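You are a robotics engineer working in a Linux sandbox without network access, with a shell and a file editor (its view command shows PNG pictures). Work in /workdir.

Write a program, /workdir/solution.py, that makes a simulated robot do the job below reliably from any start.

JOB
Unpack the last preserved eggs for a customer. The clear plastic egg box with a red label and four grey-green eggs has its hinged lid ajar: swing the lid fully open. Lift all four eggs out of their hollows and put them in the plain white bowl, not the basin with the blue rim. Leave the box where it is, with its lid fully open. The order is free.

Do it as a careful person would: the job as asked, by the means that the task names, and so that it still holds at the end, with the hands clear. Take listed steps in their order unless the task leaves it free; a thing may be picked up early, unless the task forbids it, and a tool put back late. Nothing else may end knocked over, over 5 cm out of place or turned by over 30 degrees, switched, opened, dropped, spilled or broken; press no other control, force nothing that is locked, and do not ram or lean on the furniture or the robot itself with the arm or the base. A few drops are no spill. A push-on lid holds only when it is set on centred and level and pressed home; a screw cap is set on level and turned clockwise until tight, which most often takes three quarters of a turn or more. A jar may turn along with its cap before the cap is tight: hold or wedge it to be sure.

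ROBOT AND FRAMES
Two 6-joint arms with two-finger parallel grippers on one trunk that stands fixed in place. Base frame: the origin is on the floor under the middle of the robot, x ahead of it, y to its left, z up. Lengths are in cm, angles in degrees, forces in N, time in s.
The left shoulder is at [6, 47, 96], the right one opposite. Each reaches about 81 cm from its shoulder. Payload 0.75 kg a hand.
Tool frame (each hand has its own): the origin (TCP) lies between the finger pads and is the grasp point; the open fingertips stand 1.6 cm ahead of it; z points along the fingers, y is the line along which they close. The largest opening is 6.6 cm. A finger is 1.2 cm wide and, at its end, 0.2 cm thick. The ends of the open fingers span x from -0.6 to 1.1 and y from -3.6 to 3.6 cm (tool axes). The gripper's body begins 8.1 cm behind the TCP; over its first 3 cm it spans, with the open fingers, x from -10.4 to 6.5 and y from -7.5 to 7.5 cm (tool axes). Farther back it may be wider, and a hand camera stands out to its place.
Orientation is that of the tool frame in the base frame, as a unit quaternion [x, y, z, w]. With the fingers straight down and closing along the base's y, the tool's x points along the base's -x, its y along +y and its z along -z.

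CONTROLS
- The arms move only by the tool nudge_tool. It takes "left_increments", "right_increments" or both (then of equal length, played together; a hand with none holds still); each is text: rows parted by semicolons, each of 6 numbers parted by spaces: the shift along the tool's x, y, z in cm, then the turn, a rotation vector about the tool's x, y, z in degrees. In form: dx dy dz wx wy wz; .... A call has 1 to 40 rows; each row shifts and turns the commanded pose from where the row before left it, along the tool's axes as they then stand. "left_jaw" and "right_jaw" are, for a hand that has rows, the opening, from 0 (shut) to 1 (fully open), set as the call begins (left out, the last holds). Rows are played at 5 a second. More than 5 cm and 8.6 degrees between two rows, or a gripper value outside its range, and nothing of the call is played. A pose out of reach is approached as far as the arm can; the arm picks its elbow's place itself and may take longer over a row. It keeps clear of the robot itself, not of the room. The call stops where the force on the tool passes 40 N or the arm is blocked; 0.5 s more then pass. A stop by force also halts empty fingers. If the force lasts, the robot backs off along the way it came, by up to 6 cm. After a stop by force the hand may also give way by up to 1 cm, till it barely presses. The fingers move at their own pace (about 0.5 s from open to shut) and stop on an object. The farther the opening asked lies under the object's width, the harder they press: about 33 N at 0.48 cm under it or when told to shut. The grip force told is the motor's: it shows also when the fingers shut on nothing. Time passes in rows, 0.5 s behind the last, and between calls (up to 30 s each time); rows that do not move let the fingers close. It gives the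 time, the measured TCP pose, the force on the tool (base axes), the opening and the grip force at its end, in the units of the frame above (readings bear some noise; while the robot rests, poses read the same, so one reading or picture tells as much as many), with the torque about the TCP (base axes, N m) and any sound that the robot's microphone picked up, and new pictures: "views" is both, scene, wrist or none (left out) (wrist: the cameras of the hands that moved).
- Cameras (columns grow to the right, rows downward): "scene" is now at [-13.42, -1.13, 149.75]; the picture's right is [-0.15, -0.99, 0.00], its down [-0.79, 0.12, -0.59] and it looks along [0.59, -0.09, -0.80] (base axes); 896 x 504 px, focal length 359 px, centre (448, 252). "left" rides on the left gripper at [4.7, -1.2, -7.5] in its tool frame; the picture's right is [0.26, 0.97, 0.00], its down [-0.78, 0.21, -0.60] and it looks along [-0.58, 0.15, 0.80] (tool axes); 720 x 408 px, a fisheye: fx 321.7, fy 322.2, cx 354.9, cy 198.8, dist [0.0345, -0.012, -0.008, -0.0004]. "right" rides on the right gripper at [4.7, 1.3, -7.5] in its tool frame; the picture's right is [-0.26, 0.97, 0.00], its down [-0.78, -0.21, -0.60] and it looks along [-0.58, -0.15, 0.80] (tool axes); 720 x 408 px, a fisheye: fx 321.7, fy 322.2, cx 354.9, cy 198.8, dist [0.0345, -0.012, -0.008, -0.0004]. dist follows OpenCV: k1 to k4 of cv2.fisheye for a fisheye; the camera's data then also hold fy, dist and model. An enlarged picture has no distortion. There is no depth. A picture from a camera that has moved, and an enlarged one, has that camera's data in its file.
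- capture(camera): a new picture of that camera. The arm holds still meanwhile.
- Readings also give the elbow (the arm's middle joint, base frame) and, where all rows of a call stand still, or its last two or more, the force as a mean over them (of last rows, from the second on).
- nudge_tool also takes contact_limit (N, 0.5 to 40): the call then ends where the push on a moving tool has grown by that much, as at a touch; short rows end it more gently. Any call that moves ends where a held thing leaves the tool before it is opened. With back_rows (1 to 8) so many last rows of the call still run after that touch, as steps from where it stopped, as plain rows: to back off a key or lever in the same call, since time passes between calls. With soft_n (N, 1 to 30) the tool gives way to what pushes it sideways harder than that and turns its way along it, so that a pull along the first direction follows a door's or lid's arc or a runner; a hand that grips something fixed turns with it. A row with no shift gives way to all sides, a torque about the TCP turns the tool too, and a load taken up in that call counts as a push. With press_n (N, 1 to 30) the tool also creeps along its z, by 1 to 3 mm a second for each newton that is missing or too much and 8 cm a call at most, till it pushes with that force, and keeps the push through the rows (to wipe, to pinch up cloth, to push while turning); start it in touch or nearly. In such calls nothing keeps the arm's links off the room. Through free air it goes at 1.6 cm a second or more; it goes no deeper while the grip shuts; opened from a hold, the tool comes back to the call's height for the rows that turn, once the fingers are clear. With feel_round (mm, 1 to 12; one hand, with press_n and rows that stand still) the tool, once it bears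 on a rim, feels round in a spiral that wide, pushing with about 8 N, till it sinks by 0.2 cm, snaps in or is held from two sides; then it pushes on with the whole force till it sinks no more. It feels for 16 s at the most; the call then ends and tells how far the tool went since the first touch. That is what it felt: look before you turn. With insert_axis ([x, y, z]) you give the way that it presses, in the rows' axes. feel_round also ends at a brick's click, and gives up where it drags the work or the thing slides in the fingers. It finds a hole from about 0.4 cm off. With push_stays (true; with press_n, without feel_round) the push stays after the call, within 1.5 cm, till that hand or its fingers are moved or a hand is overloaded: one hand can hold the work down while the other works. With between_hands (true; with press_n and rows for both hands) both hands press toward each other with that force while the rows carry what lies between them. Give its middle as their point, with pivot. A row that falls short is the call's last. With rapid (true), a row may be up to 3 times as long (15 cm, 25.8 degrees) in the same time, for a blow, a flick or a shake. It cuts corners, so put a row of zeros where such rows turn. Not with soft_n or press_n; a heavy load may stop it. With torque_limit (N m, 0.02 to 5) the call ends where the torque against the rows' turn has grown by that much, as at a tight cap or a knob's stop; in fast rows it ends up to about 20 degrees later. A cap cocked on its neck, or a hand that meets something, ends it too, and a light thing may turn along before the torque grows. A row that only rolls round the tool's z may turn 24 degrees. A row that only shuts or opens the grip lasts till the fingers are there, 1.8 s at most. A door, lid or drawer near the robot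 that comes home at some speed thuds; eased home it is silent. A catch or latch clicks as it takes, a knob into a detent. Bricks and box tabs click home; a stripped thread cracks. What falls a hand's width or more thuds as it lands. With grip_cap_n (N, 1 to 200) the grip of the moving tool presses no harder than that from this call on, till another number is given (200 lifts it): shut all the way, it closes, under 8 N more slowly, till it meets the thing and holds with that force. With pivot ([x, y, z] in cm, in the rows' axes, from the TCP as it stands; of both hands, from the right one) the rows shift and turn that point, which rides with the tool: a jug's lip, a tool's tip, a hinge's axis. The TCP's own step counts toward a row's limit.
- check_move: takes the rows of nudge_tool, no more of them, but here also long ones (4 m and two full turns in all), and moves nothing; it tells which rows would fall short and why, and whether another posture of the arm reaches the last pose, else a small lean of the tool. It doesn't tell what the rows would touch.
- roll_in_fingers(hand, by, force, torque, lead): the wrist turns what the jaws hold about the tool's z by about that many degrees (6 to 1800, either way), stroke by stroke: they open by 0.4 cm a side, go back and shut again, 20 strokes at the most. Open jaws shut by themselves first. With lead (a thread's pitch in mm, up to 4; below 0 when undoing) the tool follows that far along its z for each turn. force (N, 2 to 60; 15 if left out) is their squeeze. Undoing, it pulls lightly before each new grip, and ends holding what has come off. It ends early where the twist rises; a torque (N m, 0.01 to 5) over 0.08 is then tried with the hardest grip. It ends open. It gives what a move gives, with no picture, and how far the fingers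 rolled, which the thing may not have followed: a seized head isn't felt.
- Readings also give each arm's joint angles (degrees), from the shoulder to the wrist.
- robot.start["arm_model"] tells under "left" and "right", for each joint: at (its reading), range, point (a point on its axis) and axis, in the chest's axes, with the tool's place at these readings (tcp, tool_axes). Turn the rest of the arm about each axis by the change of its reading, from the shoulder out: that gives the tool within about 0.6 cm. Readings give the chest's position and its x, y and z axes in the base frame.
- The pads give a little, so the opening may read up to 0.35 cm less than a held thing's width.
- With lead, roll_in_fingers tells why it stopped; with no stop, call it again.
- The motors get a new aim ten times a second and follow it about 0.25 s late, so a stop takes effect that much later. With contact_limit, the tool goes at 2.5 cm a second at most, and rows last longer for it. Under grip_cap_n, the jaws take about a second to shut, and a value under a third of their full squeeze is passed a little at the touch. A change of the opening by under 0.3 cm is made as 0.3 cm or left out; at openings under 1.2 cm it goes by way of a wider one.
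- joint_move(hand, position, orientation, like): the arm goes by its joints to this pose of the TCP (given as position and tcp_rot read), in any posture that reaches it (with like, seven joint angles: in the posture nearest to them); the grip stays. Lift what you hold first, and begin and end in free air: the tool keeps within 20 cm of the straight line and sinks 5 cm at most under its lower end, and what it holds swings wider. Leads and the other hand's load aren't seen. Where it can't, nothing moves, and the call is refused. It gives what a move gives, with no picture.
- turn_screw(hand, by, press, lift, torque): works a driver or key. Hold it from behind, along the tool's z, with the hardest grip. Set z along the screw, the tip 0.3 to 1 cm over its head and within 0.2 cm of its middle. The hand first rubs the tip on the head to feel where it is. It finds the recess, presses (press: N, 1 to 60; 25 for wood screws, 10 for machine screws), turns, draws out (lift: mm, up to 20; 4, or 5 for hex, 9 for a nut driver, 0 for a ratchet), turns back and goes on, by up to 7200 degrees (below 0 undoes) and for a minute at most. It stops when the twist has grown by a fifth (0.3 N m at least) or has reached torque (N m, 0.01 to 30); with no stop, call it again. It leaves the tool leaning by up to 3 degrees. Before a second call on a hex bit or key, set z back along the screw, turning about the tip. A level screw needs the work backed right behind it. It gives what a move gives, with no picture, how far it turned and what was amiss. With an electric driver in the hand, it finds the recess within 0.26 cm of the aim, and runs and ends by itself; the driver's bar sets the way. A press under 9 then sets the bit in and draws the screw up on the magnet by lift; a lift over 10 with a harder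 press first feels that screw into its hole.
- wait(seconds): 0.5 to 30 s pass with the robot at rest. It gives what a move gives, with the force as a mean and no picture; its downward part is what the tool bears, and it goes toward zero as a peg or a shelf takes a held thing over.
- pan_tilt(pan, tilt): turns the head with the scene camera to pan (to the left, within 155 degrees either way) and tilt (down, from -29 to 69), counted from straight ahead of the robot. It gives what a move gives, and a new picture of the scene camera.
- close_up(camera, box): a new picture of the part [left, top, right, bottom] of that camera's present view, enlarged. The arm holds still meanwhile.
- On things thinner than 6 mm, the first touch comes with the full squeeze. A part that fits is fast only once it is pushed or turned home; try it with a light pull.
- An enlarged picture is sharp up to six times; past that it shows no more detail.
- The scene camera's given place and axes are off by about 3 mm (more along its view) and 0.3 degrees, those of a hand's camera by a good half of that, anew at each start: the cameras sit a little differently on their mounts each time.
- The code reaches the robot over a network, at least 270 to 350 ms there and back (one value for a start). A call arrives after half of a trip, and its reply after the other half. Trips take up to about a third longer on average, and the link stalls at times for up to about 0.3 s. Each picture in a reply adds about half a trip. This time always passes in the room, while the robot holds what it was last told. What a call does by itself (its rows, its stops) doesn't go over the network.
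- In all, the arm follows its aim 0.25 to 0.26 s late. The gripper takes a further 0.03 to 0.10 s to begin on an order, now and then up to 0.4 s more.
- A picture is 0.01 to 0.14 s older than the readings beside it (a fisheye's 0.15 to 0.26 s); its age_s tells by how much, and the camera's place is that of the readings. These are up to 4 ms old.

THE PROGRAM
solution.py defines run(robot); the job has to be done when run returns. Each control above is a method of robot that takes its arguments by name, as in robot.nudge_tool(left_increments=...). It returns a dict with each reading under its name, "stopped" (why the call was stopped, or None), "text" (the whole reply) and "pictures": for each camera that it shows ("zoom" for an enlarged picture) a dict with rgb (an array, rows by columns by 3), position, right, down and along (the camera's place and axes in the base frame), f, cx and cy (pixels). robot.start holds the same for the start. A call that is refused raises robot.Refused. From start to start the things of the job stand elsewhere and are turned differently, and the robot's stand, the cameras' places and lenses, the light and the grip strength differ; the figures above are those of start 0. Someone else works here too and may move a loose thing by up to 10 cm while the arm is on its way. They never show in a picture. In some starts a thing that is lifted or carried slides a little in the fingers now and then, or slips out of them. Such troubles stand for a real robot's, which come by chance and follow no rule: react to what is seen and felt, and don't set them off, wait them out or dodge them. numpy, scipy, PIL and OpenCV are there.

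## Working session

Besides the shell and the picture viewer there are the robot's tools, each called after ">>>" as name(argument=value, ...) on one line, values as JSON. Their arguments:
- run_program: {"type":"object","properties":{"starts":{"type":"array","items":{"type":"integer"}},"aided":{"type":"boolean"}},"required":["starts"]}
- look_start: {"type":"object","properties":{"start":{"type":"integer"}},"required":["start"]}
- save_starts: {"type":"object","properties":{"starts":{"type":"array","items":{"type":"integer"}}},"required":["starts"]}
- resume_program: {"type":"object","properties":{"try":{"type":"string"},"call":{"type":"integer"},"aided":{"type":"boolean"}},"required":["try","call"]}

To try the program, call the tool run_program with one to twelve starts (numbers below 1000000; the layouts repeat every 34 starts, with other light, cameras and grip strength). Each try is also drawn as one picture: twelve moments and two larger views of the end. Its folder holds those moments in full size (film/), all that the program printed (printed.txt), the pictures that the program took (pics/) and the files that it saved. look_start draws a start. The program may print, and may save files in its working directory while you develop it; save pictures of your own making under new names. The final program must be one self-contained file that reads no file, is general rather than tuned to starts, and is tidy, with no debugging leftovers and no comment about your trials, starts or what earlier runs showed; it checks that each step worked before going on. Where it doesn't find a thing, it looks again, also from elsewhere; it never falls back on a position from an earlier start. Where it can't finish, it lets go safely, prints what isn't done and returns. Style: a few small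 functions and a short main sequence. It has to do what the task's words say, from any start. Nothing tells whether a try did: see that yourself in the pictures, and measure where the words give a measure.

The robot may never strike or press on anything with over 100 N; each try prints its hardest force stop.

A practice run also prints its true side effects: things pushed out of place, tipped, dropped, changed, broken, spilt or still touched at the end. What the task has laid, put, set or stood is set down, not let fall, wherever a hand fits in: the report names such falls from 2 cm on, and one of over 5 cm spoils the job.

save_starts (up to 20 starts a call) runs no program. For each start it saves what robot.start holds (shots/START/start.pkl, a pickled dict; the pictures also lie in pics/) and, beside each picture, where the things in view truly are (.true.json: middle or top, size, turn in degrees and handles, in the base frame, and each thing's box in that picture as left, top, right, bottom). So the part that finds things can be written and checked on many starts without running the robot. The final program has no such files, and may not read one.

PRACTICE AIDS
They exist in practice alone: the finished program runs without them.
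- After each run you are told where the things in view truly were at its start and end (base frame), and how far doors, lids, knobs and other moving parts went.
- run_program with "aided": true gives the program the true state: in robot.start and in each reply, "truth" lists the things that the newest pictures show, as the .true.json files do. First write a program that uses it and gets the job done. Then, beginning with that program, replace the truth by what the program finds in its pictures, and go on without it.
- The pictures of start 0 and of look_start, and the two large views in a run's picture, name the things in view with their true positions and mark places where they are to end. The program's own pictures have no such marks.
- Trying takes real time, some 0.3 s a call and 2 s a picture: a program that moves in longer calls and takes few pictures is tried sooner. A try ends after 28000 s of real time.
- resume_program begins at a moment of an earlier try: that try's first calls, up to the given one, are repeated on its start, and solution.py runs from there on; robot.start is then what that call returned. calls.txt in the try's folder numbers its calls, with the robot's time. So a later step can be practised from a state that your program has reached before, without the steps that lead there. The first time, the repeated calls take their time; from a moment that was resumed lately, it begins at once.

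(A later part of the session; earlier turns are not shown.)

```bash
cd /workdir && cat src/act.py
```

```text
DOWN = np.diag([-1.0, 1.0, -1.0])
SHOULDER = {"left": np.array([6, 47, 96]), "right": np.array([6, -47, 96])}
PARK = {"left": np.array([26, 45, 114]), "right": np.array([27, -43, 112])}
WRIST_BEHIND_TCP, WRIST_REACH, FINGER_ENDS = 20.0, 57.5, 1.7
FULL_OPENING, HOLLOW_OPENING, GRIP_FORCE = 6.6, 4.7, 11
CARRY_LEVEL = COUNTER + 14
GIVING, TAKING = turn(X, -55) @ turn(Z, -90) @ DOWN, turn(X, 55) @ DOWN

# The outside of an open hand, in its tool frame.
HAND_SHAPE = np.array([(x, side * y, z) for xs, y, z in (
    ((-0.6, 1.1), 3.4, 1.6), ((-1, 2.7), 4.3, -2), ((-1.5, 4), 5.5, -5), ((-10.4, 0, 6.5), 7.5, -8.1))
    for x in xs for side in (-1, 0, 1)])

# The fingertip's way round the hinge: swing, distance from the hinge, lean of the hand.
LID_PATH = np.array([(10.5, 10.4, 60), (37, 10.8, 60), (66, 10.9, 50), (90, 10.5, 40),
                     (122, 9.4, 32), (155, 8.3, 30), (178, 7.9, 29), (192, 8.0, 28)])
LID_SWUNG, LID_OPEN = 155, 167


class Setback(Exception):
    """A step did not work; the program backs off, looks again and tries anew."""


def need(condition, problem):
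    if not condition:
        raise Setback(problem)


def overreach(hand, place, axes):
    """By how much a pose lies beyond the arm's easy reach."""
    return np.linalg.norm(place - WRIST_BEHIND_TCP * axes[..., 2] - SHOULDER[hand], axis=-1) - WRIST_REACH


def poses_between(hand, start, end, step):
    """Poses a step apart that lead straight to the end, drawn in where the arm would be stretched."""
    twist = Rotation.from_matrix(start[1].T @ end[1]).as_rotvec(degrees=True)
    count = int(max(np.linalg.norm(end[0] - start[0]) / step, np.linalg.norm(twist) / min(7, 3 * step))) + 1
    for share in np.arange(1, count + 1) / count:
        place = start[0] + share * (end[0] - start[0])
        axes = start[1] @ Rotation.from_rotvec(share * twist, degrees=True).as_matrix()
        yield place + max(overreach(hand, place, axes) - 0.8, 0) * unit((SHOULDER[hand] - place) * (X + Y)), axes


def row_between(start, end):
    """The row for nudge_tool that leads from one pose to the next."""
    twist = Rotation.from_matrix(start[1].T @ end[1]).as_rotvec(degrees=True)
    return " ".join(f"{value:.4f}" for value in (*start[1].T @ (end[0] - start[0]), *twist))


class Bot:
    """The robot, with its newest readings, where its hands were sent and where they hold an egg."""

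    def __init__(self, robot):
        self.robot, self.now = robot, robot.start
        self.aim = {hand: self.pose(hand) for hand in PARK}
        self.seat = {hand: np.array([0.3, 0, 0.8]) for hand in PARK}

    def pose(self, hand):
        return np.array(self.now[f"{hand}_position"]), Rotation.from_quat(self.now[f"{hand}_tcp_rot"]).as_matrix()

    def holds(self, hand):
        return self.now[f"{hand}_width"] > 3.5 and self.now[f"{hand}_grasp_force"] > 3

    def held_egg(self, hand):
        """The centre of the egg that the hand should be holding."""
        need(self.holds(hand), f"the egg has slipped from the {hand} hand")
        place, axes = self.pose(hand)
        return place + axes @ self.seat[hand]

    def move(self, hand, *poses, step=3.0, rest=1, opening=None, **options):
        """Move through the poses, rest for some rows, and check that the hand has arrived."""
        way = [self.aim[hand]]
        for pose in poses:
            way += poses_between(hand, way[-1], pose, step)
        way += [way[-1]] * rest
        rows = [row_between(*leg) for leg in zip(way, way[1:])]
        if opening is not None:
            options[f"{hand}_jaw"] = min(opening / FULL_OPENING, 1)
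        for first in range(0, len(rows), 40):
            part = rows[first:first + 40]
            self.now = self.robot.nudge_tool(**{f"{hand}_increments": "; ".join(part)}, **options)
            self.aim[hand] = way[first + len(part)]
            if self.now["stopped"] or np.linalg.norm(self.pose(hand)[0] - self.aim[hand][0]) > 3.5:
                self.aim = {each: self.pose(each) for each in PARK}
                raise Setback(self.now["stopped"] or f"the {hand} hand has not arrived")

    def shift(self, hand, by, **options):
        place, axes = self.aim[hand]
        self.move(hand, (place + by, axes), **options)

    def park(self, hand):
        if np.linalg.norm(self.aim[hand][0] - PARK[hand]) > 3:
            self.move(hand, (PARK[hand], DOWN))

    def picture(self, camera):
        return prepare(self.robot.capture(camera=camera)["pictures"][camera])

    def close_up(self, scene, place, half_width):
        """An enlarged scene picture of what lies round the place."""
        column, row = project(scene, place)
        half = half_width * scene["f"] / np.linalg.norm(place - scene["position"]) * np.array([1, 0.56])
        middle = np.clip([column, row], half, scene["rgb"].shape[1::-1] - half)
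        box = [int(v) for v in (*(middle - half), *(middle + half))]
        return prepare(self.robot.close_up(camera="scene", box=box)["pictures"]["zoom"])


def leaning(hand, place, heading=0):
    """The most upright axes with this heading in which the hand reaches the place."""
    for lean in range(0, 46, 2):
        axes = turn(np.cross(place - SHOULDER[hand], Z), lean) @ turn(Z, heading) @ DOWN
        if overreach(hand, place, axes) < 0:
            return axes
    raise Setback(f"{place.round()} is out of the {hand} hand's reach")


def look_for(bot, find, name):
    """Turn the head this way and that until find(scene) gives a thing."""
    for pan, tilt in ((0, 47), (15, 42), (-20, 52)):
        thing = find(prepare(bot.robot.pan_tilt(pan=pan, tilt=tilt)["pictures"]["scene"]))
        if thing is not None:
            return thing
    raise Setback(f"the {name} is not to be seen")


def locate_bowl(bot):
    """The middle of the bowl's rim."""
    def find(scene):
        bowl, mark = find_bowl(scene, [48, -12, BOWL_RIM], [24, 42, 0])
        return bowl if mark > 0.65 else None
    return look_for(bot, find, "bowl")


def locate_box(bot):
    """The box, and the eggs that lie in it."""
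    def find(scene):
        fits = [find_box(scene, [50, 15, 0, lid], [18, 25, 25, 45]) for lid in (45, 135)]
        box, _ = max(fits, key=lambda fit: fit[1])
        near = bot.close_up(scene, box_point(box, 0, 0, 0), 28)
        box, mark = find_box(near, box._replace(lid=90), [1.5, 1.5, 3, 90])
        middle = np.r_[box_point(box, 0, BOX_DEPTH / 2, 0)[:2], EGG_LEVEL]
        return (box, find_eggs(near, middle, [8, 16, 0], 0.6)) if mark > 0.5 else None
    return look_for(bot, find, "egg box")


def open_lid(bot, box):
    """Reach under the lid over the empty hollows with shut fingers and swing it over."""
    def pose(swing, out, lean, back=0):
        axes = turn(Z, box.yaw) @ turn(Y, -lean) @ DOWN
        way_in = turn(Z, box.yaw) @ turn(Y, swing - LID_PATH[0, 0]) @ X
        return box_point(box, swing, out, 6) - 1.6 * axes[:, 2] - back * way_in, axes

    swing = max(box.lid - 13, 0.45 * box.lid)
    entry = [swing] + [np.interp(swing, LID_PATH[:, 0], LID_PATH[:, i]) for i in (1, 2)]
    place, axes = pose(*entry, back=7)
    bot.move("left", (place - 8 * axes[:, 2] + 2 * Z, axes), (place, axes), opening=0)
    scene = bot.picture("scene")
    _, mark = find_box(scene, box, [12, 12, 20, 0])
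    need(find_box(scene, box, [1, 1, 2, 5])[1] > mark - 0.05, "the box has been moved")
    bot.move("left", pose(*entry), step=1.2)
    bot.move("left", *(pose(*stop) for stop in LID_PATH if stop[0] > swing + 5), step=1.2)
    bot.move("left", pose(146, 7.2, 30), pose(78, 14.3, 20))


def sight_egg(bot, hand, guess, slack):
    """Where the hand's camera sees the egg: in the base frame and in the tool's."""
    egg, mark = find_egg(bot.picture(hand), guess, slack)
    need(mark > 0.3, f"the {hand} hand does not see the egg")
    place, axes = bot.pose(hand)
    return egg, axes.T @ (egg - place)


def check_seat(bot, hand, pic):
    """Note where the held egg sits in the hand now."""
    egg, mark = find_egg(pic, bot.held_egg(hand), 1.5)
    if mark > 0.3:
        place, axes = bot.pose(hand)
        bot.seat[hand] = axes.T @ (egg - place)


def steer(bot, hand, egg, depth, opening, push=0):
    """Lead the fingers round the egg by the hand's camera; gives where it then lies in the tool frame."""
    seat = np.array([0.3, np.clip(bot.seat[hand][1], -0.3, 0.3), depth])
    egg, seen = sight_egg(bot, hand, egg, 3.5)
    for side, back in ((0, 4), (0, 2.2), (push, 1.6), (0, 1), (0, 0.3), (0, 0)):
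        miss = seen - seat - [0, side, back]
        if back < 1:
            if seen[2] < depth + 0.2:
                break
            miss[2] = min(miss[2], 0.8)
        bot.shift(hand, bot.pose(hand)[1] @ miss, step=0.3 + back / 4, opening=opening)
        egg, seen = sight_egg(bot, hand, egg, 1.5)
    return seen


def grip(bot, hand, seen):
    """Shut the fingers gently on the egg that lies between them."""
    need(seen[2] < FINGER_ENDS and abs(seen[0]) < 1.3, "the fingers did not get round the egg")
    bot.move(hand, rest=5, opening=0, grip_cap_n=GRIP_FORCE)
    need(bot.holds(hand), f"the {hand} hand missed the egg")
    bot.seat[hand] = seen


def choose_grasp(egg, box, bowl):
    """The hand and its axes: closing level and along the box, and as upright as reach and room allow."""
    angles = np.mgrid[-90:91:15, -36:37:3, -30:31:3].reshape(3, -1).T
    axes = Rotation.from_euler("ZYX", angles + [box.yaw, 0, 0], degrees=True).as_matrix() @ DOWN
    points = egg + (HAND_SHAPE - Z) @ axes.transpose(0, 2, 1)
    height = points[..., 2]
    from_wall = np.hypot(*(points - bowl).T[:2]).T - BOWL_RADIUS + np.clip(BOWL_RIM - height - 1.5, 0, 9) / 1.3
    room = np.minimum(np.maximum(from_wall, height - BOWL_RIM) - 0.6, height - COUNTER - 0.5).min(1)
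    costs = np.hypot(angles[:, 1], 2.5 * angles[:, 2]) + 2 * abs(angles[:, 0]) - 200 * np.minimum(room, 0)
    costs = {hand: costs + 1000 * (overreach(hand, egg + 3 * Z, axes) > 0) for hand in PARK}
    hand = min(PARK, key=lambda hand: costs[hand].min() - 5 * (hand == "right"))
    need(costs[hand].min() < 500, "no hand can get at the egg")
    return hand, axes[costs[hand].argmin()]


def pick(bot, egg, box, bowl):
    """Take an egg and lift it."""
    hand, axes = choose_grasp(egg, box, bowl)
    ahead, aside, _ = (egg - box_point(box, 0, BOX_DEPTH / 2, 0)) @ turn(Z, box.yaw)
    in_hollow = abs(ahead) < 4.5 and abs(aside) < 12.5
    depth, opening = (1.0, HOLLOW_OPENING) if in_hollow else (0.6, FULL_OPENING)
    bot.move(hand, (egg - axes @ [-1, 0, 15], axes), (egg - axes @ [-1, 0, 8.5], axes), opening=FULL_OPENING)
    seen = steer(bot, hand, egg, depth, opening)
    if in_hollow and seen[2] > FINGER_ENDS:  # a finger stands on the rim: roll the egg off that wall
        bot.shift(hand, 7 * Z, step=1)
        seen = steer(bot, hand, egg, depth, opening, push=np.sign(aside))
    grip(bot, hand, seen)
    if in_hollow and box.lid < LID_OPEN:  # the lid leans on something: draw the box free
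        bot.shift(hand, turn(Z, box.yaw) @ X * -np.clip(0.25 * (LID_OPEN - box.lid), 0.6, 2), step=0.3)
    bot.shift(hand, 7 * Z, step=1)
    check_seat(bot, hand, bot.picture(hand))


def meeting_place(box):
    return np.array([min(box.x - 5, 50), 2, CARRY_LEVEL])


def hand_over(bot, box):
    """Pass the egg from the left hand to the right."""
    place, axes = bot.aim["left"]
    giving = meeting_place(box) - GIVING @ bot.seat["left"], GIVING
    bot.move("left", (np.r_[place[:2], CARRY_LEVEL], axes), giving, step=2)
    egg = bot.held_egg("left")
    bot.move("right", *((egg - back * TAKING[:, 2], TAKING) for back in (15, 9)), opening=FULL_OPENING)
    grip(bot, "right", steer(bot, "right", bot.held_egg("left"), 0.5, FULL_OPENING))
    bot.move("left", rest=2, opening=FULL_OPENING)
    bot.shift("left", -10 * GIVING[:, 2], step=1.5)
    check_seat(bot, "right", bot.picture("right"))
    bot.park("left")


def sight_bowl(bot, bowl):
    """The bowl as the right hand's camera sees it, or None if it is not where expected; and the picture."""
    pic = bot.picture("right")
    seen, mark = find_bowl(pic, bowl, [12, 12, 2])
    return seen if mark > 0.12 and np.linalg.norm(seen - bowl) < 4.5 else None, pic


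def look_into_bowl(bot, bowl):
    """Bring the right hand's camera over the bowl; gives the bowl as it sees it, and the picture."""
    for _ in range(3):
        place = bowl + [-6, 0, 10]
        low, axes = bot.aim["right"]
        bot.move("right", (np.r_[low[:2], max(low[2], CARRY_LEVEL)], axes), (place, leaning("right", place)), step=2)
        seen, pic = sight_bowl(bot, bowl)
        if seen is not None:
            return seen, pic
        bot.park("right")
        bowl = locate_bowl(bot)
    raise Setback("the right hand does not see the bowl")


def free_spot(laid):
    """The lowest place, from the middle of the rim, where one more egg can rest in the bowl."""
    spots = np.outer(np.arange(1.5, 4.6, 0.25), RING).ravel()
    level = resting_level(abs(spots))
    for x, y, z in laid:
        apart = abs(spots - complex(x, y))
        level = np.where(apart < 5, np.maximum(level, z + np.sqrt(np.maximum(25 - apart ** 2, 0))), level)
    best = np.argmin(level + 0.02 * abs(spots.imag) + 0.01 * spots.real)
    return np.array([spots[best].real, spots[best].imag, level[best]])


def set_down(bot, hand, place):
    """Lower the held egg to the place, or till something bears it, let go and lift the hand."""
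    for _ in range(8):
        way = place - bot.held_egg(hand)
        if way[2] > -0.6 or way[2] > -3 and bot.now[f"{hand}_contact_force"][2] > 10:
            break
        way[2] = min(way[2] + 3, max(way[2] + 0.3, -1))
        bot.shift(hand, way, step=max(0.25, -way[2] / 6))
    bot.move(hand, rest=3, opening=bot.now[f"{hand}_width"] + 1.2)
    bot.shift(hand, 11 * Z, step=1.5)


def lay_in_bowl(bot, bowl, laid):
    """Set the right hand's egg down in the bowl, beside those that lie there; gives the bowl."""
    bowl, _ = look_into_bowl(bot, bowl)
    spot = free_spot(laid)
    axes = leaning("right", bowl + spot + 3 * Z, (np.degrees(np.arctan2(spot[1], spot[0])) + 90) % 180 - 90)
    bot.move("right", (bowl + [*spot[:2], 5] - axes @ bot.seat["right"], axes), step=2)
    bowl, pic = sight_bowl(bot, bowl)
    need(bowl is not None, "the bowl is not under the hand")
    check_seat(bot, "right", pic)
    set_down(bot, "right", bowl + spot)
    return bowl


def eggs_in_bowl(bot, bowl):
    """The eggs in the bowl, as places from the middle of its rim."""
    bowl, pic = look_into_bowl(bot, bowl)
    return find_laid_eggs(pic, bowl)


def stray_egg(bot, bowl):
    """An egg that lies on the counter, sought from the head and then from both sides of the bowl."""
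    def outside_bowl(pic):
        eggs = find_eggs(pic, [48, -5, EGG_LEVEL], [24, 48, 0], 0.55)
        at_rim = [egg + (pic["position"] - egg) * (BOWL_RIM - egg[2]) / (pic["position"][2] - egg[2]) for egg in eggs]
        return [egg for egg, point in zip(eggs, at_rim) if np.linalg.norm(point - bowl) > BOWL_RADIUS - 0.5]

    bot.park("right")
    scene = bot.picture("scene")
    for guess in outside_bowl(scene):
        egg, mark = find_egg(bot.close_up(scene, guess, 14), guess, [1.5, 1.5, 0])
        if mark > 0.55:
            return egg
    for side in (1, -1):
        place = bowl + [2, 12 * side, 14]
        bot.move("right", (place, leaning("right", place)), opening=FULL_OPENING)
        eggs = outside_bowl(bot.picture("right"))
        bot.park("right")
        if eggs:
            return eggs[0]
    raise Setback("an egg is missing")


def next_egg(eggs, box):
    """The egg with the fewest others beside it in the fingers' way, and of these the leftmost."""
    def beside(egg):
        offsets = abs((np.array(eggs) - egg) @ turn(Z, box.yaw))
        return np.sum((offsets[:, 0] < 3) & (offsets[:, 1] < 7))
    return min(eggs, key=lambda egg: (beside(egg), -egg[1]))


def back_off(bot):
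    """Draw both hands away from what they were at."""
    for hand in PARK:
        place, axes = bot.aim[hand]
        if place[2] < CARRY_LEVEL + 5:
            back = place - (0 if bot.holds(hand) else 7) * axes[:, 2]
            with suppress(Setback, bot.robot.Refused):
                bot.move(hand, (back, axes), (np.r_[back[:2], max(back[2], CARRY_LEVEL)], axes), step=1.5)


def let_go(bot, box, bowl):
    """Lay down an egg that is still held, in an empty hollow or well beside the bowl, and park the hands."""
    for hand in PARK:
        with suppress(Setback, bot.robot.Refused):
            if bot.holds(hand):
                x, y, _ = box_point(box, 0, 3.5, 5.4)
                place = np.array([x, y if hand == "left" else bowl[1] - 22, EGG_LEVEL])
                bot.move(hand, (place + 15 * Z, leaning(hand, place + 3 * Z, box.yaw)), step=2)
                set_down(bot, hand, place)
            bot.park(hand)


def run(robot):
    bot = Bot(robot)
    box, bowl, laid = None, None, []
    for _ in range(28):
        try:
            if bot.holds("left"):
                hand_over(bot, box)
            elif bot.holds("right"):
                bowl = lay_in_bowl(bot, bowl, laid)
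                laid = eggs_in_bowl(bot, bowl)
            else:
                for hand in PARK:
                    bot.park(hand)
                bowl, (box, eggs) = locate_bowl(bot), locate_box(bot)
                if box.lid < LID_SWUNG:
                    open_lid(bot, box)
                    continue
                if len(eggs) + len(laid) < 4:
                    laid = eggs_in_bowl(bot, bowl)
                    bot.park("right")
                if len(laid) == 4 and not eggs:
                    break
                pick(bot, next_egg(eggs, box) if eggs else stray_egg(bot, bowl), box, bowl)
        except (Setback, robot.Refused) as problem:
            print(f"Setback: {problem}")
            back_off(bot)
    let_go(bot, box, bowl)
    if len(laid) < 4:
        print(f"Not done: only {len(laid)} of the 4 eggs are in the bowl.")
    if box is None or box.lid < LID_OPEN:
        print("Not done: the lid is not fully open.")
```

```bash
cd /workdir && cat src/hooks.py src/exp.py; ls runs; cat lg.sh; cat sm.py
```

```text
# ---- development logging ----
import time as _t, pickle as _pk
np.set_printoptions(precision=2,suppress=True,linewidth=200)
_F=[]; _T=[]; _REC=[]
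def _log(*a):
    if not _F: _F.append(open('log.txt','w'))
    _F[0].write(' '.join(str(x) for x in a)+'\n'); _F[0].flush()
_print=print
def print(*a): _print(*a); _log('PRINT',*a)
def _truth(r):
    T=r.get('truth')
    if not T: return
    g=lambda n:[t for t in T if t['name']==n]
    _log('      TRUTH lid',[(t['now'],t['pivot']) for t in g('large egg box lid')],'box',[(t['centre'],t['yaw'],t['tilt']) for t in g('large egg box')],'bowl',[(t['centre'],t['tilt']) for t in g('noodle bowl')],'eggs',[t['centre'] for t in g('large preserved egg')])
class _Spy:
    def __init__(s,r): s.r=r; s.start=r.start; s.Refused=r.Refused; s.n=0; s.lift=False
    def __getattr__(s,k):
        f=getattr(s.r,k)
        def call(**kw):
            s.n+=1; r=f(**kw)
            for p in r.get('pictures',{}).values(): p['n']=s.n
            if k in('pan_tilt',) or (k=='capture' and kw['camera']=='scene') : _truth(r)
            if k=='nudge_tool':
                h='left' if 'left_increments' in kw else 'right'; s.lift=r[h+'_grasp_force']>3 and r[h+'_position'][2]<96
                _log('  #%d %.0fs'%(s.n,r['time_s']),h[0],np.array(r[h+'_position']),'F',np.round(r[h+'_contact_force']).astype(int),'w',r[h+'_width'],r[h+'_grasp_force'],(r['stopped'] or '')[:90],r.get('sound','') or '')
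            if k=='capture' and kw['camera']!='scene' and (TRUTH_ALL or r['pictures'] and s.lift): _truth(r)
            return r
        return call
TRUTH_ALL=False
def _tile(p,u,v,s,size=200):
    cu,cv_=u.mean(),v.mean(); r=1.4*max(np.ptp(u),np.ptp(v))/2; k=size/2/r
    M=np.array([[k,0,size/2-k*(cu-.5)],[0,k,size/2-k*(cv_-.5)]])
    im=cv2.warpAffine(cv2.LUT(np.ascontiguousarray(p['rgb']),(255*(np.arange(256)/255)**.7).astype(np.uint8)),M,(size,size),flags=cv2.INTER_LINEAR)
    for a,b in zip(u,v): cv2.circle(im,(int((size/2+k*(a-cu))*8),int((size/2+k*(b-cv_))*8)),6,(255,255,0),-1,cv2.LINE_AA,3)
    cv2.putText(im,s,(2,12),0,.42,(0,255,255)); _T.append(im)
_search=search
def search(score,middle,reach,**kw):
    x,m=_search(score,middle,reach,**kw); search.last=x; return x,m
def _wrap(name,show=None):
    f=globals()[name]
    def g(*a,**kw):
        if not show: _log(name,*[x for x in a if isinstance(x,(str,np.ndarray,Box))])
        r=f(*a,**kw)
        if show: show(a,r)
        elif r is not None and name!='eggs_in_bowl': _log('  ->',name,np.array(r) if name in('eggs_in_bowl',) else r)
        return r
    globals()[name]=g
def _egg(a,r):
    e=search.last; p=a[0]; _REC.append(('egg',p.get('n'),a[1:],r))
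    _tile(p,*project(p,e[:3]+egg_outlines(p,e[None])[0]),'#%s %.2f'%(p.get('n'),r[1])); _log('    egg #%s'%p.get('n'),r[0],'%.2f'%r[1])
def _bowl(a,r):
    p=a[0]; _REC.append(('bowl',p.get('n'),a[1:],r))
    _tile(p,*project(p,r[0]+BOWL_RADIUS*np.stack([RING.real,RING.imag,0*RING.real],1)),'#%s %.2f'%(p.get('n'),r[1])); _log('    bowl #%s'%p.get('n'),r[0],'%.2f'%r[1])
def _box(a,r):
    p=a[0]; b=r[0]; P=[box_point(b,sw,o,l) for sw in(0,b.lid) for o,l in [(o,l) for o in np.linspace(0,12.9,5) for l in(-14.5,14.5)]+[(12.9,l) for l in np.linspace(-12,12,7)]]
    _tile(p,*project(p,np.array(P)),'#%s %.2f'%(p.get('n'),r[1])); _log('    box #%s'%p.get('n'),np.array(b),'%.2f'%r[1])
_wrap('find_egg',_egg); _wrap('find_bowl',_bowl); _wrap('find_box',_box)
_wrap('sight_egg',lambda a,r:_log('      in tool',r[1]))
def _laid(a,r):
    p=a[0]; P=[a[1]+BOWL_RADIUS*CIRCLE]+[a[1]+e+egg_outlines(p,np.r_[a[1]+e,0,0][None])[0] for e in r]
    _tile(p,*project(p,np.concatenate(P)),'#%s n=%d'%(p.get('n'),len(r))); _log('    laid #%s'%p.get('n'),np.array(r).round(1).tolist(),np.array(DBG)); DBG.clear()
_wrap('find_laid_eggs',_laid)
_wrap('free_spot',lambda a,r:_log('    spot',r))
_wrap('check_seat',lambda a,r:_log('      seat',a[1],a[0].seat[a[1]]))
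_wrap('choose_grasp',lambda a,r:_log('    grasp',r[0],'z',r[1][:,2],'x',r[1][:,0]))
for _n in ('open_lid','pick','hand_over','lay_in_bowl','eggs_in_bowl','stray_egg','back_off'): _wrap(_n)
_run=run
def run(robot):
    try: _run(_Spy(robot))
    finally:
        while len(_T)%8: _T.append(_T[0]*0)
        for k in range(0,len(_T),64):
            cv2.imwrite('dbg%d.jpg'%(k//64),np.vstack([np.hstack(_T[i:i+8]) for i in range(k,min(k+64,len(_T)),8)])[...,::-1])

_N=[0]
def _drop(bot,hand):
    _log('PRINT DROP',hand,bot.pose(hand)[0].round(0))
    bot.move(hand,rest=2,opening=6.6); bot.move(hand,rest=4,opening=0); raise Setback('dropped')
_p,_h,_l=pick,hand_over,look_into_bowl
def pick(bot,egg,box,bowl):
    _p(bot,egg,box,bowl); _N[0]+=1
    h='left' if bot.holds('left') else 'right'
    if _N[0]==1: bot.shift(h,np.array([0,-1.5,2]),step=1); _drop(bot,h)
    if _N[0]==3 and h=='left':
        bot.move(h,(np.r_[bot.aim[h][0][:2],CARRY_LEVEL],bot.aim[h][1]),(meeting_place(box),GIVING),step=2); _drop(bot,h)
def look_into_bowl(bot,bowl):
    if _N[0]==5 and bot.holds('right'):
        a=bot.aim['right']; p=(a[0]+bowl+[-6,0,10])/2; bot.move('right',(p,leaning('right',p)),step=2); _drop(bot,'right')
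    r=_l(bot,bowl)
    if _N[0]==7 and bot.holds('right'): _drop(bot,'right')
    return r
003_start25
004_start0
005_start0
005_start24
005_start28
005_start31
006_start31
007_start31
008_start0
008_start31
009_start0
009_start1
009_start2
009_start3
009_start4
009_start5
009_start6
009_start7
010_start5
010_start7
011_start5
012_start1
012_start5
013_start1
013_start5
014_start10
014_start11
014_start12
014_start13
014_start14
014_start15
014_start8
014_start9
015_start10
015_start13
015_start15
016_start16
016_start17
016_start18
016_start19
016_start20
016_start21
016_start22
016_start23
017_start1026
017_start1027
017_start1029
017_start1030
017_start1033
017_start1046
017_start1047
017_start1049
018_start14
018_start16
018_start7
018_start9
sed -E 's/ +/ /g; s/np.float64//g; s/the force on the tool changed by as much as was asked.*/TOUCH/; s/Box\(.*//; s/\[ /[/g' "$1" | cut -c1-230
import sys,re
# compact per-run summary: box track + events
for d in sys.argv[1:]:
    out=[];last=None
    for l in open(d+'/log.txt'):
        m=re.match(r'\s+TRUTH lid \[\(([\d.]+), \[([-\d.]+), ([-\d.]+), ([-\d.]+)\]\)\]',l)
        if m:
            g=m.groups(); v=('' if g[0]=='170.0' else g[0]+'@')+'%s,%s'%g[1:3]+('^%.1f'%(float(g[3])-87.8) if abs(float(g[3])-87.8)>.15 else '')
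            if v!=last: out.append(v)
            last=v
        elif l.startswith('pick'): out.append('P')
        elif l.startswith('open_lid'): out.append('LID')
        elif l.startswith('stray'): out.append('STRAY')
        elif l.startswith('lay_in'): out.append('L')
        elif l.startswith('PRINT'):
            v='<'+l[6:].replace('Setback: ','')[:34].strip()+'>'
            if not out or out[-1]!=v: out.append(v)
    print(d.split('/')[1],' '.join(out))
```

```bash
cd /workdir && python sm.py runs/018_start7 runs/018_start16 runs/018_start9 runs/018_start14; bash lg.sh runs/018_start7/log.txt | grep -n "PRINT"
```

```text
018_start7 23.6@54.9,21.9 LID 54.9,21.9 P 54.8,21.9 <DROP left [51. 16. 95.]> <dropped> 54.8,21.8 P 54.8,21.7 54.9,21.7 <the fingers did not get round the> L P 54.6,22.0 L P 54.5,21.9 54.3,22.0 <DROP left [50.  2. 99.]> <dropped> 54.3,22.2 P 54.4,22.4^1.8 <the fingers did not get round the> 54.5,23.4 P 54.4,23.2 L STRAY <[ 53.   3. 108.] is out of the rig> STRAY <[ 53.   3. 108.] is out of the rig> STRAY <[ 53.   3. 108.] is out of the rig> STRAY <[ 53.   3. 108.] is out of the rig> STRAY <[ 53.   3. 108.] is out of the rig> STRAY <[ 53.   3. 108.] is out of the rig> STRAY <[ 53.   3. 108.] is out of the rig> STRAY <[ 53.   3. 108.] is out of the rig> STRAY <[ 53.   3. 108.] is out of the rig> STRAY <[ 53.   3. 108.] is out of the rig> STRAY <[ 53.   3. 108.] is out of the rig> STRAY <[ 53.   3. 108.] is out of the rig> STRAY <[ 53.   3. 108.] is out of the rig> STRAY <[ 53.   3. 108.] is out of the rig> STRAY <[ 53.   3. 108.] is out of the rig> <Not done: only 3 of the 4 eggs are>
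018_start16 23.6@54.9,11.9 LID 54.7,11.9 P 54.9,11.8 <DROP left [51.  6. 94.]> <dropped> 54.8,11.8 P 54.9,11.8 L P 54.7,11.9 <DROP left [50.  2. 99.]> <dropped> 54.5,12.2 P 54.8,11.8 <stopped in row 4 (left hand): the> L P 54.7,12.2 L P 54.8,12.1 L <DROP right [ 45. -14.  97.]> <dropped> STRAY P L
018_start9 23.6@44.9,11.9 LID 45.0,11.8 P 44.9,11.9 <DROP left [41.  6. 97.]> <dropped> 45.0,11.7 P 44.9,11.8 L P 44.5,12.3 <DROP left [39.  2. 99.]> <dropped> 44.7,12.5 P 44.8,12.4 L P 44.7,12.4 L <DROP right [ 37. -12. 101.]> <dropped> P 44.6,12.6 L STRAY P L <DROP right [ 35. -26. 103.]> <dropped> STRAY <an egg is missing>
018_start14 23.6@54.9,16.9 LID 54.8,16.9 P <DROP left [50. 11. 96.]> <dropped> P 55.0,17.1 L P 54.7,17.3 <DROP left [50.  2. 99.]> <dropped> P L P 54.9,17.2 L <DROP right [48. -9. 98.]> <dropped> STRAY P L STRAY <an egg is missing> STRAY <an egg is missing> STRAY <an egg is missing> STRAY <an egg is missing> STRAY <an egg is missing> STRAY <an egg is missing> STRAY <an egg is missing> STRAY <an egg is missing> STRAY <an egg is missing> STRAY <an egg is missing> STRAY <an egg is missing> STRAY <an egg is missing> STRAY <an egg is missing> STRAY <an egg is missing> <Not done: only 3 of the 4 eggs are>
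61:PRINT DROP left [51. 16. 95.]
64:PRINT Setback: dropped
128:PRINT Setback: the fingers did not get round the egg
306:PRINT DROP left [50. 2. 99.]
309:PRINT Setback: dropped
371:PRINT Setback: the fingers did not get round the egg
481:PRINT Setback: [53. 3. 108.] is out of the right hand's reach
499:PRINT Setback: [53. 3. 108.] is out of the right hand's reach
517:PRINT Setback: [53. 3. 108.] is out of the right hand's reach
535:PRINT Setback: [53. 3. 108.] is out of the right hand's reach
553:PRINT Setback: [53. 3. 108.] is out of the right hand's reach
571:PRINT Setback: [53. 3. 108.] is out of the right hand's reach
589:PRINT Setback: [53. 3. 108.] is out of the right hand's reach
607:PRINT Setback: [53. 3. 108.] is out of the right hand's reach
625:PRINT Setback: [53. 3. 108.] is out of the right hand's reach
643:PRINT Setback: [53. 3. 108.] is out of the right hand's reach
661:PRINT Setback: [53. 3. 108.] is out of the right hand's reach
679:PRINT Setback: [53. 3. 108.] is out of the right hand's reach
697:PRINT Setback: [53. 3. 108.] is out of the right hand's reach
715:PRINT Setback: [53. 3. 108.] is out of the right hand's reach
733:PRINT Setback: [53. 3. 108.] is out of the right hand's reach
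735:PRINT Not done: only 3 of the 4 eggs are in the bowl.
```

```bash
cd /workdir && bash lg.sh runs/018_start7/log.txt | sed -n '92,140p' | cut -c1-170; echo ......; bash lg.sh runs/018_start7/log.txt | sed -n '318,400p' | cut -c1-170
```

```text
 #48 96s l [51.84 15.48 89.92] F [5 -5 4] w 4.69 0.1 
 egg #49 [51.39 15.69 87.35] 0.93
 in tool [0.43 0.2 2.57]
 #50 98s l [51.79 15.61 88.99] F [20 -14 10] w 4.52 25.8 
 TRUTH lid [(170.0, [54.8, 21.7, 87.8])] box [([48.4, 21.7, 86.4], -90.0, 0)] bowl [([51.4, -8.9, 89.2], 0)] eggs [[45.5, 21.8, 87.5], [45.3, 16.5, 87.5], [45.6, 10.9, 87
 egg #51 [51.44 15.82 87.19] 0.94
 in tool [0.34 0.21 1.81]
 #52 101s l [51.83 15.61 88.97] F [16 -11 15] w 4.52 25.8 
 TRUTH lid [(170.0, [54.9, 21.7, 87.8])] box [([48.5, 21.7, 86.4], -90.0, 0)] bowl [([51.4, -8.9, 89.2], 0)] eggs [[45.5, 21.8, 87.5], [45.3, 16.4, 87.4], [45.7, 10.9, 87
 egg #53 [51.44 15.79 87.23] 0.94
 in tool [0.39 0.18 1.73]
 #54 104s l [51.35 15.95 94.02] F [-11 7 -8] w 4.52 26.0 
 TRUTH lid [(170.0, [54.9, 21.7, 87.8])] box [([48.5, 21.7, 86.4], -90.0, 0)] bowl [([51.4, -8.9, 89.2], 0)] eggs [[45.6, 21.7, 87.5], [45.3, 16.4, 87.5], [45.7, 10.9, 87
 egg #55 [51.2 16.62 90.8 ] 0.66
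 in tool [0.07 0.62 3.23]
 #56 106s l [51.19 16.64 95.06] F [14 -10 -3] w 4.52 26.1 
 TRUTH lid [(170.0, [54.9, 21.7, 87.8])] box [([48.5, 21.7, 86.4], -90.0, 0)] bowl [([51.4, -8.9, 89.2], 0)] eggs [[45.6, 21.7, 87.5], [45.3, 16.4, 87.5], [45.7, 10.9, 87
 egg #57 [51.14 16.92 92.3 ] 0.77
 in tool [-0.04 0.22 2.77]
 #58 108s l [51.16 17.01 95.29] F [2 -3 -7] w 4.52 26.3 
 TRUTH lid [(170.0, [54.9, 21.7, 87.8])] box [([48.5, 21.7, 86.4], -90.0, 0)] bowl [([51.4, -8.9, 89.2], 0)] eggs [[45.6, 21.7, 87.5], [45.3, 16.4, 87.5], [45.7, 10.9, 87
 egg #59 [50.77 17.26 93.5 ] 0.96
 in tool [0.33 0.22 1.81]
 #60 110s l [51.37 18.02 96.41] F [26 -18 3] w 4.52 26.4 
 egg #61 [50.97 18.26 94.71] 0.96
 in tool [0.35 0.21 1.72]
 #62 112s l [51.27 18.12 96.52] F [16 -12 -1] w 4.52 25.8 
 egg #63 [50.94 18.36 94.71] 0.98
 in tool [0.27 0.21 1.83]
 #64 114s l [51.19 18.26 96.24] F [28 -18 4] w 4.52 26.4 
 egg #65 [50.74 18.52 94.56] 0.98
 in tool [0.39 0.22 1.7 ]
 #66 116s l [51.08 18.34 95.6 ] F [28 -19 4] w 4.52 26.4 
 TRUTH lid [(170.0, [54.9, 21.7, 87.8])] box [([48.5, 21.7, 86.4], -90.0, 0)] bowl [([51.4, -8.9, 89.2], 0)] eggs [[45.6, 21.7, 87.5], [45.3, 16.4, 87.5], [45.7, 10.9, 87
 egg #67 [50.59 18.62 93.87] 0.96
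 in tool [0.43 0.24 1.75]
PRINT Setback: the fingers did not get round the egg
back_off
 #68 119s l [51.02 18.44 97.33] F [-7 4 -9] w 4.52 26.6 
hand_over 
 #69 124s l [49.62 2.72 99.6 ] F [-19 11 -3] w 4.52 26.3 
 #70 128s r [49.54 -5.69 104.32] F [-20 -12 -3] w 6.6 0.0 
 egg #71 [49.5 1.45 97.95] 0.94
 in tool [-0.03 -1.14 9.5 ]
 #72 130s r [49.9 -2.21 100.45] F [-18 -12 -1] w 6.6 0.0 
 egg #73 [49.7 1.5 97.88] 0.96
 in tool [0.18 0.02 4.51]
 #74 133s r [49.99 -0.56 99.47] F [-20 -15 -2] w 6.6 0.0 
 egg #75 [49.8 1.37 97.9 ] 1.00
......
 box #182 [54.37 22.26 0.55 170.43] 0.64
 egg #182 [45.62 10.81 87.4 ] 0.87
 egg #182 [44.71 38.19 87.4 ] 0.13
eggs_in_bowl [51.41 -8.81 93.5 ]
 #183 329s r [45.5 -9.1 103.85] F [-19 -20 -11] w 5.92 0.0 
 bowl #184 [51.08 -9.38 93.62] 0.59
 laid #184 [[1.7, -1.3, -5.2], [-1.8, 2.4, -4.0]] [1.34 1.31 0.04]
 #185 334s r [27.37 -43.02 111.69] F [12 3 6] w 5.92 0.1 
pick [45.62 10.81 87.4 ] 
 grasp left z [0. 0. -1.] x [-1. -0.01 0. ]
 #186 338s l [44.76 10.8 96.41] F [4 -2 6] w 6.6 0.1 
 egg #187 [44.88 10.02 87.07] 0.85
 in tool [-0.04 -0.72 9.35]
 #188 340s l [45.19 9.97 91.96] F [3 -3 6] w 4.83 0.0 
 egg #189 [44.91 10.33 86.93] 0.88
 in tool [0.33 0.38 5.02]
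 #190 343s l [45.02 10.12 90.14] F [5 -6 5] w 4.83 0.1 
 egg #191 [44.97 10.5 86.89] 0.88
 in tool [0.07 0.39 3.25]
 #192 345s l [45.25 10.28 89.75] F [3 -3 7] w 4.83 0.0 
 egg #193 [44.96 10.5 86.88] 0.88
 in tool [0.31 0.23 2.87]
 #194 347s l [45.3 9.99 89.35] F [12 -12 14] w 4.83 0.7 
 egg #195 [44.97 10.02 87.32] 0.88
 in tool [0.36 0.07 2.03]
 #196 349s l [45.36 9.77 89.19] F [11 -13 19] w 4.83 0.0 
 egg #197 [45.01 9.76 87.46] 0.89
 in tool [0.39 0.04 1.72]
 #198 351s l [45.37 9.72 89.16] F [10 -13 21] w 4.83 0.0 
 egg #199 [45.08 9.72 87.41] 0.89
 in tool [0.35 0.07 1.74]
 #200 355s l [45.09 10.53 93.08] F [-10 10 -7] w 4.83 0.1 
 egg #201 [44.94 10.25 86.92] 0.87
 in tool [0.11 -0.36 6.16]
 #202 356s l [45.31 10.25 92.86] F [-17 16 -3] w 4.83 0.0 
 egg #203 [44.89 10.23 86.98] 0.87
 in tool [0.4 -0.05 5.88]
 #204 359s l [45.51 9.88 90.57] F [4 -2 7] w 4.83 0.1 
 egg #205 [44.89 10.32 87.07] 0.88
 in tool [0.65 0.46 3.49]
 #206 361s l [44.91 10.6 89.46] F [16 -18 10] w 4.86 1.4 
 egg #207 [44.71 10.87 87.02] 0.88
 in tool [0.22 0.29 2.43]
 #208 363s l [44.92 10.65 89.44] F [13 -15 13] w 4.83 0.3 
 egg #209 [44.71 10.89 87.07] 0.87
 in tool [0.24 0.27 2.37]
 #210 365s l [44.98 10.62 89.36] F [11 -14 17] w 4.86 0.6 
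 egg #211 [44.8 10.82 87.12] 0.88
 in tool [0.23 0.25 2.23]
 #212 368s l [45.06 10.5 89.2 ] F [9 -14 20] w 4.73 5.2 
 TRUTH lid [(170.0, [54.4, 22.4, 89.6])] box [([48.0, 22.6, 88.2], -90.0, 8)] bowl [([51.4, -8.9, 89.2], 0)] eggs [[49.6, -6.7, 89.2], [30.8, 15.2, 2.3], [45.1, 11.0, 87.
 egg #213 [44.87 10.7 87.28] 0.89
 in tool [0.25 0.28 1.9 ]
PRINT Setback: the fingers did not get round the egg
back_off
 #214 372s l [45.01 11.7 98.65] F [-12 12 -9] w 4.59 0.1 
 #215 376s l [26.43 45.06 113.91] F [9 -3 6] w 4.59 0.1 
 TRUTH lid [(170.0, [54.5, 23.4, 87.8])] box [([48.1, 23.5, 86.4], -91.0, 0)] bowl [([51.4, -8.9, 89.2], 0)] eggs [[49.6, -6.7, 89.2], [30.8, 15.2, 2.3], [44.8, 12.7, 87.
 bowl #216 [51.41 -8.81 93.5 ] 0.92
 TRUTH lid [(170.0, [54.5, 23.4, 87.8])] box [([48.1, 23.5, 86.4], -91.0, 0)] bowl [([51.4, -8.9, 89.2], 0)] eggs [[49.6, -6.7, 89.2], [30.8, 15.2, 2.3], [44.8, 12.7, 87.
 box #217 [54.66 20.88 -2.14 18.94] 0.42
 box #217 [54.86 23.99 -4.34 173.98] 0.46
 box #218 [54.55 23.41 -1.38 170.4 ] 0.63
 egg #218 [45.24 12.79 87.4 ] 0.91
 egg #218 [40.29 39.56 87.4 ] 0.23
eggs_in_bowl [51.41 -8.81 93.5 ]
 #219 387s r [45.39 -9.04 103.93] F [-20 -20 -11] w 5.92 0.0 
 bowl #220 [51.1 -9.34 93.59] 0.60
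 laid #220 [[1.7, -1.3, -5.2], [-1.8, 2.4, -4.0]] [1.33 1.3 0.04]
 #221 391s r [27.41 -43.16 111.88] F [12 3 7] w 5.92 0.1 
pick [45.24 12.79 87.4 ] 
 grasp left z [0. 0. -1.] x [-1. 0.02 0. ]
 #222 396s l [44.34 12.82 96.01] F [8 -7 6] w 6.6 0.1 
 egg #223 [44.58 11.99 87.03] 0.88
 in tool [-0.26 -0.88 8.97]
 #224 398s l [44.96 11.85 92.62] F [3 -3 6] w 4.83 0.0 
 egg #225 [44.57 12.2 86.91] 0.88
 in tool [0.47 0.37 5.71]
 #226 400s l [44.82 11.98 90.19] F [3 -3 7] w 4.83 0.0 
 egg #227 [44.55 12.34 87.01] 0.90
 in tool [0.33 0.37 3.17]
 #228 402s l [44.72 12.29 89.32] F [4 -5 5] w 4.83 0.0 
 egg #229 [44.59 12.39 87.07] 0.92
```

```bash
cd /workdir && n=$(bash lg.sh runs/018_start16/log.txt | grep -n "PRINT Setback: stopped" | cut -d: -f1); bash lg.sh runs/018_start16/log.txt | sed -n "$((n-42)),$((n+8))p" | cut -c1-200; echo ......; n=$(bash lg.sh runs/018_start14/log.txt | grep -n "^stray" | head -1| cut -d: -f1); bash lg.sh runs/018_start14/log.txt | sed -n "$((n)),$((n+52))p" | sed -E 's/TRUTH lid.*bowl/TRUTH bowl/' | cut -c1-170
```

```text
 #107 198s l [46.43 11.92 88.35] F [4 -3 10] w 4.41 9.5 
 #108 200s l [46.05 12.19 92.36] F [-4 4 -10] w 4.41 9.3 
 TRUTH lid [(170.0, [54.7, 11.9, 87.8])] box [([48.3, 11.8, 86.4], -89.0, 0)] bowl [([47.9, -29.0, 89.2], 0)] eggs [[45.2, 12.1, 91.5], [45.3, 6.4, 87.5], [45.6, 1.0, 87.5], [48.5, -30.5, 88.1]]
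 egg #109 [45.62 12.01 91.1 ] 1.00
 seat left [0.39 -0.2 1.27]
 #110 206s l [49.91 2.09 98.89] F [-20 12 -2] w 4.41 8.9 
PRINT DROP left [50. 2. 99.]
 #111 208s l [49.91 2.08 98.92] F [-5 3 -2] w 6.6 0.0 
 #112 213s l [49.9 2.07 98.92] F [-5 3 -1] w 0.0 7.9 
PRINT Setback: dropped
back_off
 #113 215s l [50.32 7.67 101.42] F [11 -7 -2] w 0.0 8.2 
 #114 220s l [26.06 45.1 113.19] F [0 -2 -9] w 0.0 8.3 
 TRUTH lid [(170.0, [54.5, 12.2, 87.8])] box [] bowl [([47.9, -29.0, 89.2], 0)] eggs [[51.7, 0.8, 87.6], [45.2, 6.5, 87.5], [45.1, 0.6, 87.5], [48.5, -30.5, 88.1]]
 bowl #115 [48.7 -28.96 93.5 ] 0.93
 TRUTH lid [(170.0, [54.5, 12.2, 87.8])] box [] bowl [([47.9, -29.0, 89.2], 0)] eggs [[51.7, 0.8, 87.6], [45.2, 6.5, 87.5], [45.1, 0.6, 87.5], [48.5, -30.5, 88.1]]
 box #116 [55.44 11.98 -0.46 23.03] 0.48
 box #116 [55.5 12.29 0.69 172.78] 0.53
 box #117 [55.29 12.28 0.78 169.49] 0.65
 egg #117 [46.05 0.73 87.4 ] 0.90
 egg #117 [46.08 6.62 87.4 ] 0.94
 egg #117 [52.77 0.86 87.4 ] 0.88
 egg #117 [53.75 28.19 87.4 ] 0.16
pick [52.77 0.86 87.4 ] 
 grasp left z [0.59 -0.1 -0.8 ] x [-0.81 -0.01 -0.59]
 #118 231s l [46.92 1.85 93.64] F [-14 19 -1] w 6.57 0.1 
 egg #119 [53.33 0.53 86.99] 0.83
 in tool [-1.31 -0.5 9.23]
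 #120 234s l [50.79 1.12 91.27] F [-16 21 -1] w 4.68 0.0 
 egg #121 [52.29 0.68 87.48] 0.49
 in tool [0.98 -0.03 3.98]
 #122 236s l [50.87 1.06 90.82] F [3 -5 6] w 4.68 0.1 
 egg #123 [52.34 0.64 87.43] 0.42
 in tool [0.81 -0.03 3.63]
 #124 238s l [51.04 0.88 90.03] F [2 -4 8] w 4.71 0.9 
 egg #125 [52.81 0.51 87.3 ] 0.36
 in tool [0.18 -0.03 3.27]
 #126 241s l [51.53 0.68 89.33] F [-19 22 5] w 4.86 7.5 
 TRUTH lid [(170.0, [54.8, 11.8, 87.8])] box [([48.4, 11.7, 86.4], -89.0, 0)] bowl [([47.9, -29.0, 89.2], 0)] eggs [[52.0, 0.4, 87.6], [45.5, 6.1, 87.5], [45.4, 0.3, 87.5], [48.5, -30.5, 88.1]]
 egg #127 [53.12 0.35 87.31] 0.34
 in tool [-0.07 -0.04 2.59]
 #128 243s l [51.7 0.6 89.22] F [11 -16 5] w 4.86 8.2 stopped in row 4 (left hand): the force on the tool passed its limit at 40 N (the readings 
PRINT Setback: stopped in row 4 (left hand): the force on the tool passed its limit at 40 N (the readings are from after the stop); the commanded pose is now the measured one
back_off
 #129 246s l [51.17 1.21 96.69] F [2 0 -9] w 4.83 7.9 
hand_over 
 #130 250s l [49.94 2.95 100.55] F [-22 12 -3] w 4.83 8.4 
 #131 254s r [49.79 -5.48 104.08] F [-19 -11 -4] w 6.57 0.0 
 egg #132 [50.32 1.64 100.49] 0.80
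 in tool [-0.54 1.28 7.87]
 #133 257s r [50.56 -1.88 103.32] F [-22 -14 -4] w 6.57 0.1 
......
stray_egg [51.48 -18.62 93.5 ]
 TRUTH bowl [([51.3, -19.2, 89.2], 0)] eggs [[56.8, -6.6, 87.3], [48.4, -19.2, 89.3], [46.4, -28.7, 2.2], [53.0, -19.8, 88.1]]
 egg #221 [57.15 -6.07 87.4 ] 1.02
 egg #221 [51.01 -19.24 87.4 ] 0.55
 egg #221 [26.36 2.39 87.4 ] 0.45
 egg #222 [56.97 -6.01 87.4 ] 0.92
 -> stray_egg [56.97 -6.01 87.4 ]
pick [56.97 -6.01 87.4 ] 
 grasp right z [0.54 0.06 -0.84] x [-0.5 0.83 -0.26]
 #223 416s r [51.28 -5.83 94.63] F [-14 -15 -1] w 6.6 0.0 
 egg #224 [57.4 -7.6 87.08] 0.85
 in tool [-2.63 -0.4 9.51]
 #225 419s r [54.99 -7.67 91.56] F [-11 -6 5] w 6.55 0.0 
 egg #226 [57.33 -7.39 87.14] 0.93
 in tool [0.16 -0.45 4.99]
 #227 421s r [56.1 -8.3 88.99] F [-8 -8 3] w 6.6 0.1 
 egg #228 [57.37 -7.29 87.13] 0.89
 in tool [0.67 0.51 2.32]
 #229 423s r [56.44 -8.03 88.87] F [-17 -17 0] w 6.6 0.0 
 egg #230 [57.46 -7.31 86.99] 0.89
 in tool [0.57 0.18 2.18]
 #231 425s r [56.6 -7.79 88.34] F [-17 -18 -1] w 6.6 0.0 
 egg #232 [57.42 -7.3 87.1 ] 0.88
 in tool [0.31 0.23 1.52]
 #233 428s r [56.9 -7.49 88.25] F [-19 -18 2] w 6.6 0.0 
 egg #234 [57.41 -7.29 87.01] 0.86
 in tool [0.23 -0.15 1.33]
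 #235 430s r [57.04 -7.39 88.23] F [-14 -11 9] w 6.6 0.1 
 egg #236 [57.4 -7.27 87.1 ] 0.83
 in tool [0.2 -0.25 1.14]
 #237 433s r [57.19 -7.37 87.79] F [-15 -14 4] w 4.62 10.3 
 #238 436s r [56.92 -7.81 91.03] F [1 1 -10] w 4.62 10.0 
 TRUTH bowl [([52.1, -22.7, 89.2], 0)] eggs [[56.6, -7.0, 90.5], [49.4, -21.9, 89.2], [46.4, -28.7, 2.2], [53.6, -23.6, 88.1]]
 egg #239 [57.25 -7.75 90.29] 0.87
 seat right [0.08 -0.06 0.81]
lay_in_bowl [51.48 -18.62 93.5 ]
 #240 440s r [45.66 -18.56 102.07] F [14 11 0] w 4.62 10.2 
 bowl #241 [52.3 -23.52 93.52] 0.65
 #242 444s r [27.13 -43.34 111.69] F [11 3 8] w 4.62 9.6 
 TRUTH bowl [([52.1, -22.7, 89.2], 0)] eggs [[26.4, -43.2, 111.2], [49.4, -21.9, 89.2], [46.4, -28.7, 2.2], [53.6, -23.6, 88.1]]
 bowl #243 [52.26 -22.09 93.5 ] 0.95
 #244 450s r [46. -22.58 103.61] F [-16 -11 -9] w 4.62 9.6 
 bowl #245 [52.34 -23.54 93.42] 0.62
 spot [2. 0. -5.28]
 #246 453s r [53.75 -23.79 99.33] F [-24 -12 -8] w 4.62 9.9 
 bowl #247 [52.44 -23.13 93.5 ] 0.37
 egg #247 [53.69 -23.93 98.47] 0.65
 seat right [0.06 -0.14 0.86]
 #248 457s r [55. -23.03 92.95] F [7 3 11] w 4.55 10.7 
 #249 459s r [54.56 -23.05 91.57] F [21 8 12] w 4.17 9.6 
 #250 462s r [54.56 -23.1 91.56] F [6 3 2] w 5.35 0.1 
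 #251 464s r [52.91 -23.8 99.92] F [3 1 -7] w 5.35 0.1 
 -> lay_in_bowl [52.44 -23.13 93.5 ]
```

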